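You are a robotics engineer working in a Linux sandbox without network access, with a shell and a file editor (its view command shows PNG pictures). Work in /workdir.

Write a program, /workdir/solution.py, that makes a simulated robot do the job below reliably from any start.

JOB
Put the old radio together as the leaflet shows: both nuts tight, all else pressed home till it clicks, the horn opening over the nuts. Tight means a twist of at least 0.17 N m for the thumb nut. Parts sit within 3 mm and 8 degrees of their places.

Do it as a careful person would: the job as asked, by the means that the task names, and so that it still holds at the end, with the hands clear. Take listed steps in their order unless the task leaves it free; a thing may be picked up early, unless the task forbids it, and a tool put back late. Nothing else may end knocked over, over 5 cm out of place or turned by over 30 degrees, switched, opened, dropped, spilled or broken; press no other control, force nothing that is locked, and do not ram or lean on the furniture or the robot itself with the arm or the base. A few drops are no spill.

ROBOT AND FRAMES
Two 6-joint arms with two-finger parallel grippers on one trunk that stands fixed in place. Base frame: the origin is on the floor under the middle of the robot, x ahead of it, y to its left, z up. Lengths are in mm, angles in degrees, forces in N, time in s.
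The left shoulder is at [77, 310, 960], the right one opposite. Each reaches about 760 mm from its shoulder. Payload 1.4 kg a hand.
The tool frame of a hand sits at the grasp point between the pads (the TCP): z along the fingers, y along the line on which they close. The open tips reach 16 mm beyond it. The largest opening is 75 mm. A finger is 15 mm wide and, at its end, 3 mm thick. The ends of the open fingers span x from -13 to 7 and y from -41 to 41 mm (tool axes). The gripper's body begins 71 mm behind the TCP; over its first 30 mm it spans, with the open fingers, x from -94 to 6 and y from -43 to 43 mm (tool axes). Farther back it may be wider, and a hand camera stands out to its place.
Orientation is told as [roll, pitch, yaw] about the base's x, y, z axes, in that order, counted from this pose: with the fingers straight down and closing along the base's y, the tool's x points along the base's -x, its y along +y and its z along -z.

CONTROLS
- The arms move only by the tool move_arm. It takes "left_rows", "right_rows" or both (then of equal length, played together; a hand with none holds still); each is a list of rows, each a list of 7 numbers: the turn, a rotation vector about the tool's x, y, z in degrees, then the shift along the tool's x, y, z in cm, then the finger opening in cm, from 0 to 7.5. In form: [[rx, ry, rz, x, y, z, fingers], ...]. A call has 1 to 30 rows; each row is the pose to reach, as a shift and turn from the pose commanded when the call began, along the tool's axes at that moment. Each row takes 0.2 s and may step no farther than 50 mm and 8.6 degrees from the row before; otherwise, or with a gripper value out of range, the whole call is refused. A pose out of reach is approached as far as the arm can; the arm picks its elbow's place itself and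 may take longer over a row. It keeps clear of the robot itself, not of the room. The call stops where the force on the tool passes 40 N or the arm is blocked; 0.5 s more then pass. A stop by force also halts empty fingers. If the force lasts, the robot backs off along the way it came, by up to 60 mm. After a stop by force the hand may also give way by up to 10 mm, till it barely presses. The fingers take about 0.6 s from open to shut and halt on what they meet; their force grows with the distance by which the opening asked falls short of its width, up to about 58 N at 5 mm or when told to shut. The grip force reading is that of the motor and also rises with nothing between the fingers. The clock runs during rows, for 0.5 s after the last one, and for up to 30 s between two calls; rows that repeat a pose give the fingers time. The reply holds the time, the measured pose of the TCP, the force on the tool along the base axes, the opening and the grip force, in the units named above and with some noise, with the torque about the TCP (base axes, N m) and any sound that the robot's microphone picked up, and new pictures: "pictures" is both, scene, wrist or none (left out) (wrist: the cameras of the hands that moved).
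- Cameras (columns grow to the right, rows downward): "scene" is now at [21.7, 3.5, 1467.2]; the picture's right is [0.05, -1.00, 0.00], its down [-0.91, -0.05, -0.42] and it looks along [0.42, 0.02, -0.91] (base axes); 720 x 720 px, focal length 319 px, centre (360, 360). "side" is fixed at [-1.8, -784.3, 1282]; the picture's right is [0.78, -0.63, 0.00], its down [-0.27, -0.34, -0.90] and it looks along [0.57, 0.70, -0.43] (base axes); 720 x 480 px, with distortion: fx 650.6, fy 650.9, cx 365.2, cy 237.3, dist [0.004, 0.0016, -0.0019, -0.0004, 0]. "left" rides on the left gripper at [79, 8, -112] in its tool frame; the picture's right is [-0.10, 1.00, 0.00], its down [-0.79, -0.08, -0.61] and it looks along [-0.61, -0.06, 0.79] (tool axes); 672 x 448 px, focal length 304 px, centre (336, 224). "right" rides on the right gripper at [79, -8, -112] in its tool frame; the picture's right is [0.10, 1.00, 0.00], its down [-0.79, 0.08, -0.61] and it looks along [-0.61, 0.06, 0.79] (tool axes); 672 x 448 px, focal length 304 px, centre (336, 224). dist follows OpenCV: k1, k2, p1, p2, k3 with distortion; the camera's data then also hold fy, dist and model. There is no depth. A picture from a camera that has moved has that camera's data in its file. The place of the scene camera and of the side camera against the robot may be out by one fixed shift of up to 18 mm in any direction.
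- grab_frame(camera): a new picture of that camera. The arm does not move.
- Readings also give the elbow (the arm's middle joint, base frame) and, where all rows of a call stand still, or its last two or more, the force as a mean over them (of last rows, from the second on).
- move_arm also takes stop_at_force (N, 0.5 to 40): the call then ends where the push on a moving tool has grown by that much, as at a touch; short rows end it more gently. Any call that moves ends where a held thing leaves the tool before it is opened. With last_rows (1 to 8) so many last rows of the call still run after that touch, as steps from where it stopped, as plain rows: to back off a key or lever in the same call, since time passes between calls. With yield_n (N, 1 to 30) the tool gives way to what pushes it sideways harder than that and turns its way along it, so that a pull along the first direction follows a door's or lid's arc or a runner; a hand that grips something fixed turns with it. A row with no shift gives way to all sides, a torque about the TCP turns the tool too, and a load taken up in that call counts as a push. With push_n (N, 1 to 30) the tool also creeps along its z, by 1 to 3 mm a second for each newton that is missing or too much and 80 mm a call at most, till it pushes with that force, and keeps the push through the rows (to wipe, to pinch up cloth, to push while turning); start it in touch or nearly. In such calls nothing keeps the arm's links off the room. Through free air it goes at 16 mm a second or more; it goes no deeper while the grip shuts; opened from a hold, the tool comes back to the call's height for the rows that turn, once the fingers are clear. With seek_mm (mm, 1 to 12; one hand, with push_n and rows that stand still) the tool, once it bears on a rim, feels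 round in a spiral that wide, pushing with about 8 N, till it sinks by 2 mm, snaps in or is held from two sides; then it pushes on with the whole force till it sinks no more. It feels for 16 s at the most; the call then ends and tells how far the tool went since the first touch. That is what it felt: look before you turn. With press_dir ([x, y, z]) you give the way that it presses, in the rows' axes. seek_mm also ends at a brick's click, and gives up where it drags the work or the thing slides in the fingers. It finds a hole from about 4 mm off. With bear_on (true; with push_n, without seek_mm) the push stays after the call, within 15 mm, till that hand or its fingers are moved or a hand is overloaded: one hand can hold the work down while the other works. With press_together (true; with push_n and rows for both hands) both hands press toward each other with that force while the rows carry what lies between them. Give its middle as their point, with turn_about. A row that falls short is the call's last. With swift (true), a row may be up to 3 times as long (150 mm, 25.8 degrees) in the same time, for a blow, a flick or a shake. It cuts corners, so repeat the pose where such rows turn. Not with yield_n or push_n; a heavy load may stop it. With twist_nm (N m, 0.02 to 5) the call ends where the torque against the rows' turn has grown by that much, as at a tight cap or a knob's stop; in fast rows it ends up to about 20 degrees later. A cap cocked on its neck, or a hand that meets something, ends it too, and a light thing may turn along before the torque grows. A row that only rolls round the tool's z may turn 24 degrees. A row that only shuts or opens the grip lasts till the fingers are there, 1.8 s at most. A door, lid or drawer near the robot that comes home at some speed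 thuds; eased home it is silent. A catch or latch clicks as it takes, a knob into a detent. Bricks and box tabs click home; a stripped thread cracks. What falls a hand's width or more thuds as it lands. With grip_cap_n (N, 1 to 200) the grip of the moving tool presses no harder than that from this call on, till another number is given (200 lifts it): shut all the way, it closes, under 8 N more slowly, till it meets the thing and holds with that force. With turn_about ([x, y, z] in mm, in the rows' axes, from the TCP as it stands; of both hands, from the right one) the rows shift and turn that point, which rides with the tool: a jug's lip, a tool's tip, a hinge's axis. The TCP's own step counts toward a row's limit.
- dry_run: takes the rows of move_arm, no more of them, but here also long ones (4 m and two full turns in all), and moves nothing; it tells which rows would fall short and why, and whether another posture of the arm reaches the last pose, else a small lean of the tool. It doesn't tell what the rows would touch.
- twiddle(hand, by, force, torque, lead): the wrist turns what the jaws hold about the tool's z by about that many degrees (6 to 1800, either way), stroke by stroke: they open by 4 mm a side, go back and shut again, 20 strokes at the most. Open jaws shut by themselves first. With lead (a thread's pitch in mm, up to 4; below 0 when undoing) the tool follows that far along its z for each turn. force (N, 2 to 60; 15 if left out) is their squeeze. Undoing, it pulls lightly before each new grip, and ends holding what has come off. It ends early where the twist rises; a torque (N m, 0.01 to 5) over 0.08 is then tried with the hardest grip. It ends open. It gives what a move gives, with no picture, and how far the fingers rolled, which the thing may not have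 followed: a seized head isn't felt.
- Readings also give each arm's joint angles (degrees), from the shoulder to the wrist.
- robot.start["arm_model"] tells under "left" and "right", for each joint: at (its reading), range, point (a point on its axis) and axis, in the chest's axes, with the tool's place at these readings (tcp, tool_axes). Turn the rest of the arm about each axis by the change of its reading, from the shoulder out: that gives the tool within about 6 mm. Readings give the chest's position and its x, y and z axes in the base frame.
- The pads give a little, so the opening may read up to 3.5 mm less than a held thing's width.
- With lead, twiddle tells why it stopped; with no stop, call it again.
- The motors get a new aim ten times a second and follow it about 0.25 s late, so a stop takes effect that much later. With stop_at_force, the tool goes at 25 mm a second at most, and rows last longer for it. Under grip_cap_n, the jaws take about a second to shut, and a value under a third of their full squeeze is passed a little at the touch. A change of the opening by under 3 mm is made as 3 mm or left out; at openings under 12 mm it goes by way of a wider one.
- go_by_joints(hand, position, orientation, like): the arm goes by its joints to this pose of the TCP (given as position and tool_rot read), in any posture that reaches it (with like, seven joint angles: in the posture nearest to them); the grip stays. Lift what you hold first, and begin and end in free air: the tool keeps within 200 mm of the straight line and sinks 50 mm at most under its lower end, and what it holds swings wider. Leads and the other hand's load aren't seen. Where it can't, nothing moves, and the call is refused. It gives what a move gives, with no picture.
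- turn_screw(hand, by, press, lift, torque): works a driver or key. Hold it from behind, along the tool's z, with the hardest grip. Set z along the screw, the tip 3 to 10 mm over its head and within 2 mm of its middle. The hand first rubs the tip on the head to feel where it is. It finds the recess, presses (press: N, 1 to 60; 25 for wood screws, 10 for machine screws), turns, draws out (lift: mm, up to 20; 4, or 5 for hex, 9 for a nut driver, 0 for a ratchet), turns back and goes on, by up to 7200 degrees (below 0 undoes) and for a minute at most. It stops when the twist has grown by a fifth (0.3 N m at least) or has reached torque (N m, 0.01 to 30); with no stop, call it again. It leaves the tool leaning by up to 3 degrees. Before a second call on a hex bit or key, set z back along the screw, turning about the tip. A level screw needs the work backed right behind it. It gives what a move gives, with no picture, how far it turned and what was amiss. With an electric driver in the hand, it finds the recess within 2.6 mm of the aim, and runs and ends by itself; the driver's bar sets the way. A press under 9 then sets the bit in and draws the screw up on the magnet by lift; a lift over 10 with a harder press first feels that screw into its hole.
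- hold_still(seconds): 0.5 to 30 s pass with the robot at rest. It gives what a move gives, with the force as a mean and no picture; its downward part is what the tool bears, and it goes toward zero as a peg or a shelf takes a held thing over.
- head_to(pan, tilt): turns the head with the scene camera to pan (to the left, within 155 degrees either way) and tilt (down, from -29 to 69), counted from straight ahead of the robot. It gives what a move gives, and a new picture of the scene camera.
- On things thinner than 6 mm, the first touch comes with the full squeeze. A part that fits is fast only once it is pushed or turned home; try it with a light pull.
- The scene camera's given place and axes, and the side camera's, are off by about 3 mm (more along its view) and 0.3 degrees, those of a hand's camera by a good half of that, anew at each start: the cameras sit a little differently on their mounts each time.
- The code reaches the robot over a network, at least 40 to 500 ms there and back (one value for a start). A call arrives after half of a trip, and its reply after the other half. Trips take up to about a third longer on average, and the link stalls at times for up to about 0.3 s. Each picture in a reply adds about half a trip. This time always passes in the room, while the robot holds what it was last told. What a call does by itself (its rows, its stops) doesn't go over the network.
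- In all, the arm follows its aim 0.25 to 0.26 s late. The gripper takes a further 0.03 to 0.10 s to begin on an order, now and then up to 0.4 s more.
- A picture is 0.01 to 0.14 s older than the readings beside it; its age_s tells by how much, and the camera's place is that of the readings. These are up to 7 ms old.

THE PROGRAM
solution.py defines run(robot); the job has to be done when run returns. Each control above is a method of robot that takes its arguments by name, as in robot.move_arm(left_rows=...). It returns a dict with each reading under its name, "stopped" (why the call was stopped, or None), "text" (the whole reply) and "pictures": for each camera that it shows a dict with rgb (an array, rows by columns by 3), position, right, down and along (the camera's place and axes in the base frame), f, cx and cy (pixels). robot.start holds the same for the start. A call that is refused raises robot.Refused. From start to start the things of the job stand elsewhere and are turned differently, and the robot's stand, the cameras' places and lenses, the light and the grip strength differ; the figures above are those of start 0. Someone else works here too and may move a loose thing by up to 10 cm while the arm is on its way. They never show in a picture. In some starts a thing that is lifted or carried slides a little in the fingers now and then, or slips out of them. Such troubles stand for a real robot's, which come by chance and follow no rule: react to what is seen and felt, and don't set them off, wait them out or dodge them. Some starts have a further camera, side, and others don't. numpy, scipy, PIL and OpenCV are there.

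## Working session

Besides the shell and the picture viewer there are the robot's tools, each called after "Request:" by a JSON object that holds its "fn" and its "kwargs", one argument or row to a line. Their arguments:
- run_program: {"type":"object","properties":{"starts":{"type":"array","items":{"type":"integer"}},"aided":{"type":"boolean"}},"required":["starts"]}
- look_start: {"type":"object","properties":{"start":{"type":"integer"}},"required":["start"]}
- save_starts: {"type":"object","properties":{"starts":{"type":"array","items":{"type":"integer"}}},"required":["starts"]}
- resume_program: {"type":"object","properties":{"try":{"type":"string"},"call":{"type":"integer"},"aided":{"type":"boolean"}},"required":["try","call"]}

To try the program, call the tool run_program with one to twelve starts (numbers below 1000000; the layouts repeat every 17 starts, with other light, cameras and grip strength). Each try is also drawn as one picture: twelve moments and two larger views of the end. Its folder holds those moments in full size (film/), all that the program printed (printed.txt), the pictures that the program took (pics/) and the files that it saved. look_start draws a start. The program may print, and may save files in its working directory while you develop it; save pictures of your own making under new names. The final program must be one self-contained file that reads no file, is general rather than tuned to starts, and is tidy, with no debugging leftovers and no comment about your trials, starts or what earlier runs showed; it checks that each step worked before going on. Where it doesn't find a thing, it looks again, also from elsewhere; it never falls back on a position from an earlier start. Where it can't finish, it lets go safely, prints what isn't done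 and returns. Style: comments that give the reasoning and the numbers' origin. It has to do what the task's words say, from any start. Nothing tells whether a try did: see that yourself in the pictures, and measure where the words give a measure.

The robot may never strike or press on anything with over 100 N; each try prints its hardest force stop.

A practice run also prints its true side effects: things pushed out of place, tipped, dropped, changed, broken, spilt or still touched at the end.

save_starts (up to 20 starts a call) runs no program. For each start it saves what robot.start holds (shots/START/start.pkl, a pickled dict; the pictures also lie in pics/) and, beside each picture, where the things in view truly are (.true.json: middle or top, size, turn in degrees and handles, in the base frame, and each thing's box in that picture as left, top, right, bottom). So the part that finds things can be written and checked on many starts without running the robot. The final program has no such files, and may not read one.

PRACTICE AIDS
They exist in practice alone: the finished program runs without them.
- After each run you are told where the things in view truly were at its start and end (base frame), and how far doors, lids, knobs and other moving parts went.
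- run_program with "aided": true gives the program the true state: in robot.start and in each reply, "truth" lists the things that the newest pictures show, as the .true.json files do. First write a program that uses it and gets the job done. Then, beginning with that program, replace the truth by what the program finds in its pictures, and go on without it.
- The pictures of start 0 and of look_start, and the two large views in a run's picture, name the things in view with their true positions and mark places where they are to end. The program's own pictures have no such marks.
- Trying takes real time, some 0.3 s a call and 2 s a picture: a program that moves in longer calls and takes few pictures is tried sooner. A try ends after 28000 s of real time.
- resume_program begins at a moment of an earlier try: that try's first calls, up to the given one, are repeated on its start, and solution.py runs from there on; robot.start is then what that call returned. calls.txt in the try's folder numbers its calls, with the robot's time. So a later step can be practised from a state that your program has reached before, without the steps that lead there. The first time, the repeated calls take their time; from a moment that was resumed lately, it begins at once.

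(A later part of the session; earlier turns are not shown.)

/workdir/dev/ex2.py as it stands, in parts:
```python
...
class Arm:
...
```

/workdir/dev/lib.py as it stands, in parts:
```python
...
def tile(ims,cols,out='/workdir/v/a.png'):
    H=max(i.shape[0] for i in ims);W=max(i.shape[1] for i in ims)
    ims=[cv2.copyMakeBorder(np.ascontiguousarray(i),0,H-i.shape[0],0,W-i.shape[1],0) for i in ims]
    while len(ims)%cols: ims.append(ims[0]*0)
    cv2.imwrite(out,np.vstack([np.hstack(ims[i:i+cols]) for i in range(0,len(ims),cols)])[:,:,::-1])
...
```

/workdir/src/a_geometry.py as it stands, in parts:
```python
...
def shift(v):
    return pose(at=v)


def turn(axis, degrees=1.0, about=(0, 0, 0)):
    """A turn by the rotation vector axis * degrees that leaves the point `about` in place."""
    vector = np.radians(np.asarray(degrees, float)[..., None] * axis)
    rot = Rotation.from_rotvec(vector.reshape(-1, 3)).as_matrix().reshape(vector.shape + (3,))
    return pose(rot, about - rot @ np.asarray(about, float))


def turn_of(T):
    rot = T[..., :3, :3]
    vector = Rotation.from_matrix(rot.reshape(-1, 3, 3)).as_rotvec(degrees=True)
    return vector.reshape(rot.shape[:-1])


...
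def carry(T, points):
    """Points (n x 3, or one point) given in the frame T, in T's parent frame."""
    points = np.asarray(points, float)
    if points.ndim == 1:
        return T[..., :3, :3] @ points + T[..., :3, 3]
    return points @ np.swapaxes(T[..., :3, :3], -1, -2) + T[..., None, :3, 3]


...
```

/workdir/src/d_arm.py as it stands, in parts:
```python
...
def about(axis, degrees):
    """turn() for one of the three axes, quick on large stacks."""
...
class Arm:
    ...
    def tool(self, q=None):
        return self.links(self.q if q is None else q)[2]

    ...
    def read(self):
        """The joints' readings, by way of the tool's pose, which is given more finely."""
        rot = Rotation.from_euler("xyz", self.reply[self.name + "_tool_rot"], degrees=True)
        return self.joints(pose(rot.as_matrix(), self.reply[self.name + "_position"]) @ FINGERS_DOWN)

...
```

View /workdir/v/a.png

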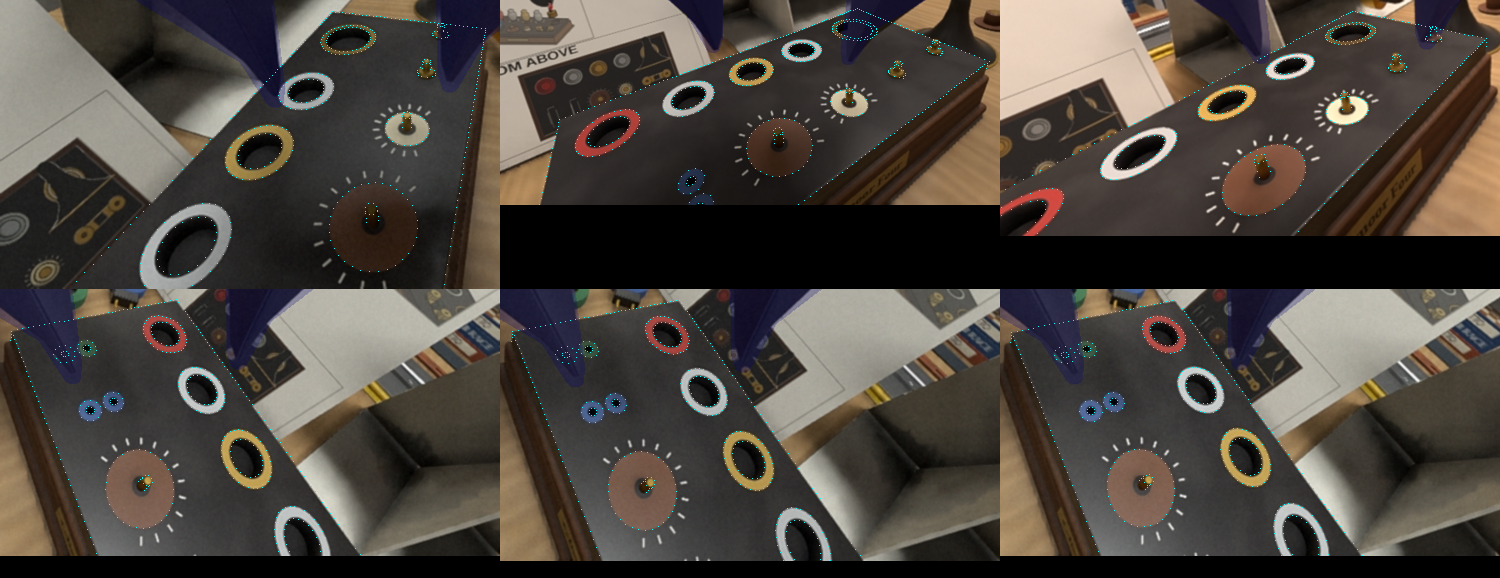

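```bash
cd /workdir && cat > dev/t4.py <<'E'
exec(open('/workdir/dev/lib.py').read())
O=[o for o in pickle.load(open('dev/cab2.pkl','rb')) if o['sup']>.78]
class R: start=None
A={h:Arm(R,h) for h in('left','right')}
keys=sorted(set((o['d'],o['h']) for o in O))
G={k:[o for o in O if (o['d'],o['h'])==k] for k in keys}
def grav(a,q):
    q=np.asarray(q);T=shift(a.base)@about(2,q[0]);J=[(T[:3,3],Z)];T=T@shift(20*X);J.append((T[:3,3],T[:3,1]));T=T@about(1,q[1]);m1=carry(T,(0,0,132))
    T=T@shift(264*Z);J.append((T[:3,3],T[:3,1]));T=T@about(1,q[2]-90);m2=carry(T,(122,0,54));T=T@shift(FOREARM);J.append((T[:3,3],T[:3,1]));T=T@about(1,q[3]-90);m3=carry(T,(0,0,-55));T=T@shift(-74*Z);J.append((T[:3,3],T[:3,0]));T=T@about(0,q[4])@FINGERS_DOWN@about(2,q[5]);J.append((T[:3,3],T[:3,2]))
    M=[(1,1.47,m1),(2,.98,m2),(3,.47,m3),(4,.4,T[:3,3]),(5,.6,carry(T,(8,0,75)))]
    return np.array([sum(x@np.cross((c-p)/1000,[0,0,-9.81*m]) for k,m,c in M if k>=j) for j,(p,x) in enumerate(J)])
for k in keys:
    a=A[k[1]];W=G[k];cab=shift([535,10 if '10' in k[0] else 60,804])
    q=np.array([o['read'] for o in W]);g=np.array([grav(a,x) for x in q]);s=np.array([np.sign(o['e']['qc']-o['e']['q0']) for o in W]);cam=cab@np.array([o['cam'] for o in W])
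    dq=np.array([o['e']['qc'] for o in W])-q
    print(k,len(W),'play',np.mean(dq*s,0),np.std(dq*s,0),'mean',dq.mean(0),'g',g.mean(0),g.std(0))
    def res(x,use,show=False):
        qq=q+x[:6]+use[0]*x[6:12]*g+use[1]*x[12:18]*s+use[3]*x[27:33]*np.tanh(g/.1)
        pred=shift(use[2]*x[18:21])@a.tool(qq)@shift(x[21:24])@a.mount@turn(x[24:27])
        D=cam@inv(pred);P=carry(cam,np.array([0,0,220.]));r=np.c_[turn_of(D),(D[:,:3,:3]@P[...,None])[...,0]+D[:,:3,3]-P]
        if show: print('  ',use,'rms',r.std(0),'off',x[:6],'base',x[18:21],'mt',x[21:24],*(['\n        comp',x[6:12]] if use[0] else []),*(['back',x[12:18]] if use[1] else []),*(['gs',x[27:33]] if use[3] else []))
        return np.r_[(r/[.2,.2,.2,.6,.6,.6]).ravel(),x[:6]/5,x[6:18],x[18:21]/10,x[21:24]/2,x[24:27]/.2,x[27:]]
    for use in((0,0,1,0),(1,0,0,0),(1,0,1,0),(1,1,1,0),(1,1,1,1)):
        o=least_squares(res,np.zeros(33),args=(use,));res(o.x,use,True)
E
python dev/t4.py
```

```text
('runs/004_start10', 'left') 23 play [0.02 0.2  0.19 0.26 0.39 0.3 ] [0.13 0.26 0.53 0.41 0.14 0.15] mean [ 0.07  0.14 -0.3   0.17 -0.03  0.02] g [ 0.    9.75  5.27  0.48 -0.    0.  ] [0.   1.19 0.18 0.18 0.12 0.01]
   (0, 0, 1, 0) rms [0.13 0.22 0.18 0.66 0.46 0.79] off [ 0.45  0.27 -0.64  1.   -0.29 -3.93] base [-1.54  1.77 -4.3 ] mt [ 0.13 -1.69 -1.76]
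   (1, 0, 0, 0) rms [0.16 0.25 0.17 0.85 0.67 0.76] off [ 0.51 -0.58  0.04  0.46 -0.29 -3.87] base [ 0. -0.  0.] mt [ 0.97 -1.22  0.7 ] 
        comp [-0.    0.05  0.06  0.33  1.16  0.29]
   (1, 0, 1, 0) rms [0.16 0.17 0.18 0.5  0.49 0.63] off [ 0.57  0.44 -3.16  1.08 -0.34 -3.81] base [-3.78  2.04 -3.85] mt [ 0.23 -1.69 -0.42] 
        comp [ 0.    0.02  0.32  0.74 -0.09  0.05]
   (1, 1, 1, 0) rms [0.16 0.16 0.17 0.49 0.46 0.62] off [ 0.56  0.33 -3.04  1.07 -0.33 -3.83] base [-3.55  2.05 -3.84] mt [ 0.24 -1.71 -0.43] 
        comp [-0.    0.03  0.31  0.67 -0.01 -0.14] back [ 0.02 -0.03 -0.01 -0.    0.02 -0.08]
   (1, 1, 1, 1) rms [0.15 0.15 0.16 0.47 0.45 0.62] off [ 0.55  0.19 -2.75  1.25 -0.34 -3.83] base [-3.38  1.96 -4.  ] mt [ 0.26 -1.69 -0.22] 
        comp [-0.    0.04  0.28  0.78 -1.35 -0.02] back [ 0.02 -0.02 -0.01 -0.    0.02 -0.09] gs [ 0.    0.01 -0.11 -0.2   0.26 -0.15]
('runs/004_start10', 'right') 21 play [0.01 0.18 0.04 0.18 0.32 0.17] [0.1  0.36 0.72 0.45 0.12 0.15] mean [ 0.02 -0.12  0.11 -0.08 -0.09  0.06] g [ 0.   10.26  5.33  0.49  0.   -0.01] [0.   1.23 0.14 0.11 0.12 0.01]
   (0, 0, 1, 0) rms [0.1  0.2  0.17 0.6  0.57 0.87] off [-0.72  0.58  0.29  0.75 -0.59  1.1 ] base [0.57 4.19 0.97] mt [-1.22  0.41 -3.12]
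   (1, 0, 0, 0) rms [0.11 0.22 0.17 0.51 0.66 0.8 ] off [-0.41  1.06 -2.83  1.15 -0.56  1.37] base [ 0.  0. -0.] mt [-0.83  1.17 -1.03] 
        comp [-0.   -0.01  0.34  0.84  0.44 -0.16]
   (1, 0, 1, 0) rms [0.11 0.19 0.16 0.57 0.58 0.78] off [-0.74  0.79 -1.56  0.72 -0.54  1.07] base [-0.52  3.58  2.26] mt [-0.87  0.44 -1.26] 
        comp [ 0.    0.    0.26  0.59  0.73 -0.12]
   (1, 1, 1, 0) rms [0.1  0.19 0.14 0.51 0.61 0.66] off [-0.77  0.7  -0.94  0.74 -0.54  1.08] base [-0.72  3.66  2.43] mt [-0.84  0.42 -1.22] 
        comp [-0.    0.01  0.13  0.56  0.64 -0.13] back [ 0.02  0.01  0.07 -0.   -0.01 -0.08]
   (1, 1, 1, 1) rms [0.12 0.19 0.13 0.5  0.57 0.66] off [-0.79  0.62 -0.89  0.71 -0.55  1.03] base [-0.73  3.89  2.45] mt [-0.78  0.39 -1.06] 
        comp [ 0.    0.01  0.14  0.58 -0.45 -0.04] back [ 0.02  0.    0.07 -0.    0.   -0.09] gs [ 0.    0.02 -0.04  0.05  0.21 -0.37]
('runs/004_start15', 'left') 26 play [ 0.05  0.22 -0.13  0.26  0.3   0.29] [0.14 0.36 0.69 0.48 0.18 0.21] mean [-0.01 -0.15  0.25 -0.14  0.   -0.07] g [ 0.    9.18  5.29  0.45 -0.04  0.  ] [0.   1.34 0.16 0.18 0.1  0.01]
   (0, 0, 1, 0) rms [0.17 0.21 0.14 0.49 0.74 0.82] off [ 0.37  0.18  0.14  2.5  -0.51  2.56] base [ 8.89 -1.   -2.64] mt [ 1.57 -0.23 -0.76]
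   (1, 0, 0, 0) rms [0.27 0.2  0.16 0.6  0.94 0.88] off [ 0.78  2.45 -4.56  2.83 -0.69  2.98] base [-0. -0. -0.] mt [ 1.38 -0.31  2.15] 
        comp [ 0.   -0.07  0.44  0.66 -1.17 -0.43]
   (1, 0, 1, 0) rms [0.18 0.18 0.14 0.5  0.72 0.8 ] off [ 0.42  0.58 -1.55  2.53 -0.55  2.62] base [ 7.35 -0.64 -1.51] mt [ 1.66 -0.22  0.24] 
        comp [-0.   -0.01  0.24  0.15 -0.05 -0.32]
   (1, 1, 1, 0) rms [0.17 0.19 0.12 0.45 0.74 0.66] off [ 0.47  0.57  0.85  2.4  -0.58  2.65] base [ 7.51 -1.   -1.75] mt [ 1.68 -0.3  -0.05] 
        comp [ 0.   -0.02 -0.19  0.28 -0.3  -0.35] back [ 0.   -0.07 -0.01 -0.03 -0.04 -0.07]
   (1, 1, 1, 1) rms [0.18 0.18 0.12 0.42 0.72 0.66] off [ 0.46  0.64  1.08  1.99 -0.59  2.65] base [ 7.53 -0.86 -1.27] mt [ 1.67 -0.31 -0.01] 
        comp [ 0.   -0.03 -0.23  0.11 -0.3  -0.04] back [ 0.01 -0.07 -0.01 -0.03 -0.04 -0.07] gs [-0.    0.03  0.04  0.4  -0.   -0.42]
('runs/004_start15', 'right') 24 play [ 0.05  0.03 -0.1   0.08  0.26  0.24] [0.16 1.   1.87 0.57 0.18 0.19] mean [-0.06 -0.24  0.4   0.04  0.09 -0.06] g [ 0.   10.65  5.32  0.54  0.    0.  ] [0.   1.18 0.26 0.13 0.1  0.01]
   (0, 0, 1, 0) rms [0.16 0.17 0.16 1.4  1.18 1.64] off [-0.19  0.53 -2.01  3.84 -0.67 -2.84] base [ 5.23  1.97 -8.69] mt [-0.55 -2.8   2.25]
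   (1, 0, 0, 0) rms [0.23 0.22 0.17 0.85 1.03 1.09] off [-0.47  2.36  3.33  1.58 -0.49 -3.13] base [ 0. -0. -0.] mt [-0.76 -2.26  4.87] 
        comp [-0.   -0.07 -1.06  2.64 -0.58  0.03]
   (1, 0, 1, 0) rms [0.17 0.17 0.16 0.76 1.03 1.05] off [-0.45 -0.57  3.84  2.76 -0.56 -3.09] base [  6.     4.66 -12.15] mt [-0.63 -2.59  1.54] 
        comp [ 0.    0.04 -1.02  2.4  -0.33  0.02]
   (1, 1, 1, 0) rms [0.19 0.16 0.14 0.66 0.96 0.94] off [-0.37 -0.62  3.49  2.76 -0.59 -3.  ] base [  6.16   4.02 -11.94] mt [-0.7  -2.59  1.56] 
        comp [-0.    0.05 -0.96  2.43 -0.34  0.01] back [-0.03 -0.02  0.02  0.09 -0.03 -0.09]
   (1, 1, 1, 1) rms [0.19 0.16 0.14 0.66 0.96 0.94] off [-0.37 -0.59  3.36  2.74 -0.59 -3.01] base [  6.12   4.03 -11.85] mt [-0.69 -2.59  1.61] 
        comp [-0.    0.05 -0.96  2.43 -0.51  0.  ] back [-0.03 -0.02  0.02  0.09 -0.03 -0.09] gs [ 0.   -0.02  0.13  0.01  0.03  0.02]
```

```bash
cd /workdir && cat > dev/t5.py <<'E'
exec(open('/workdir/dev/lib.py').read())
O=[o for o in pickle.load(open('dev/cab2.pkl','rb')) if o['sup']<.76]
print([(o['e']['pics'][o['h']]['file'],round(o['sup'],2)) for o in O])
tile([O[i]['im'] for i in (0,4,5,7,9,10,11,12)if i<len(O)],3)
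E
python dev/t5.py
```

```text
[('m011_left.png', np.float64(0.51)), ('m012_left.png', np.float64(0.53)), ('m014_left.png', np.float64(0.5)), ('m016_left.png', np.float64(0.52)), ('m041_left.png', np.float64(0.12)), ('m050_right.png', np.float64(0.53)), ('m051_right.png', np.float64(0.66)), ('m070_right.png', np.float64(0.75)), ('m075_right.png', np.float64(0.74)), ('m077_right.png', np.float64(0.75)), ('m079_right.png', np.float64(0.74)), ('m010_left.png', np.float64(0.73)), ('m039_left.png', np.float64(0.73)), ('m073_right.png', np.float64(0.62)), ('m080_right.png', np.float64(0.21))]
```

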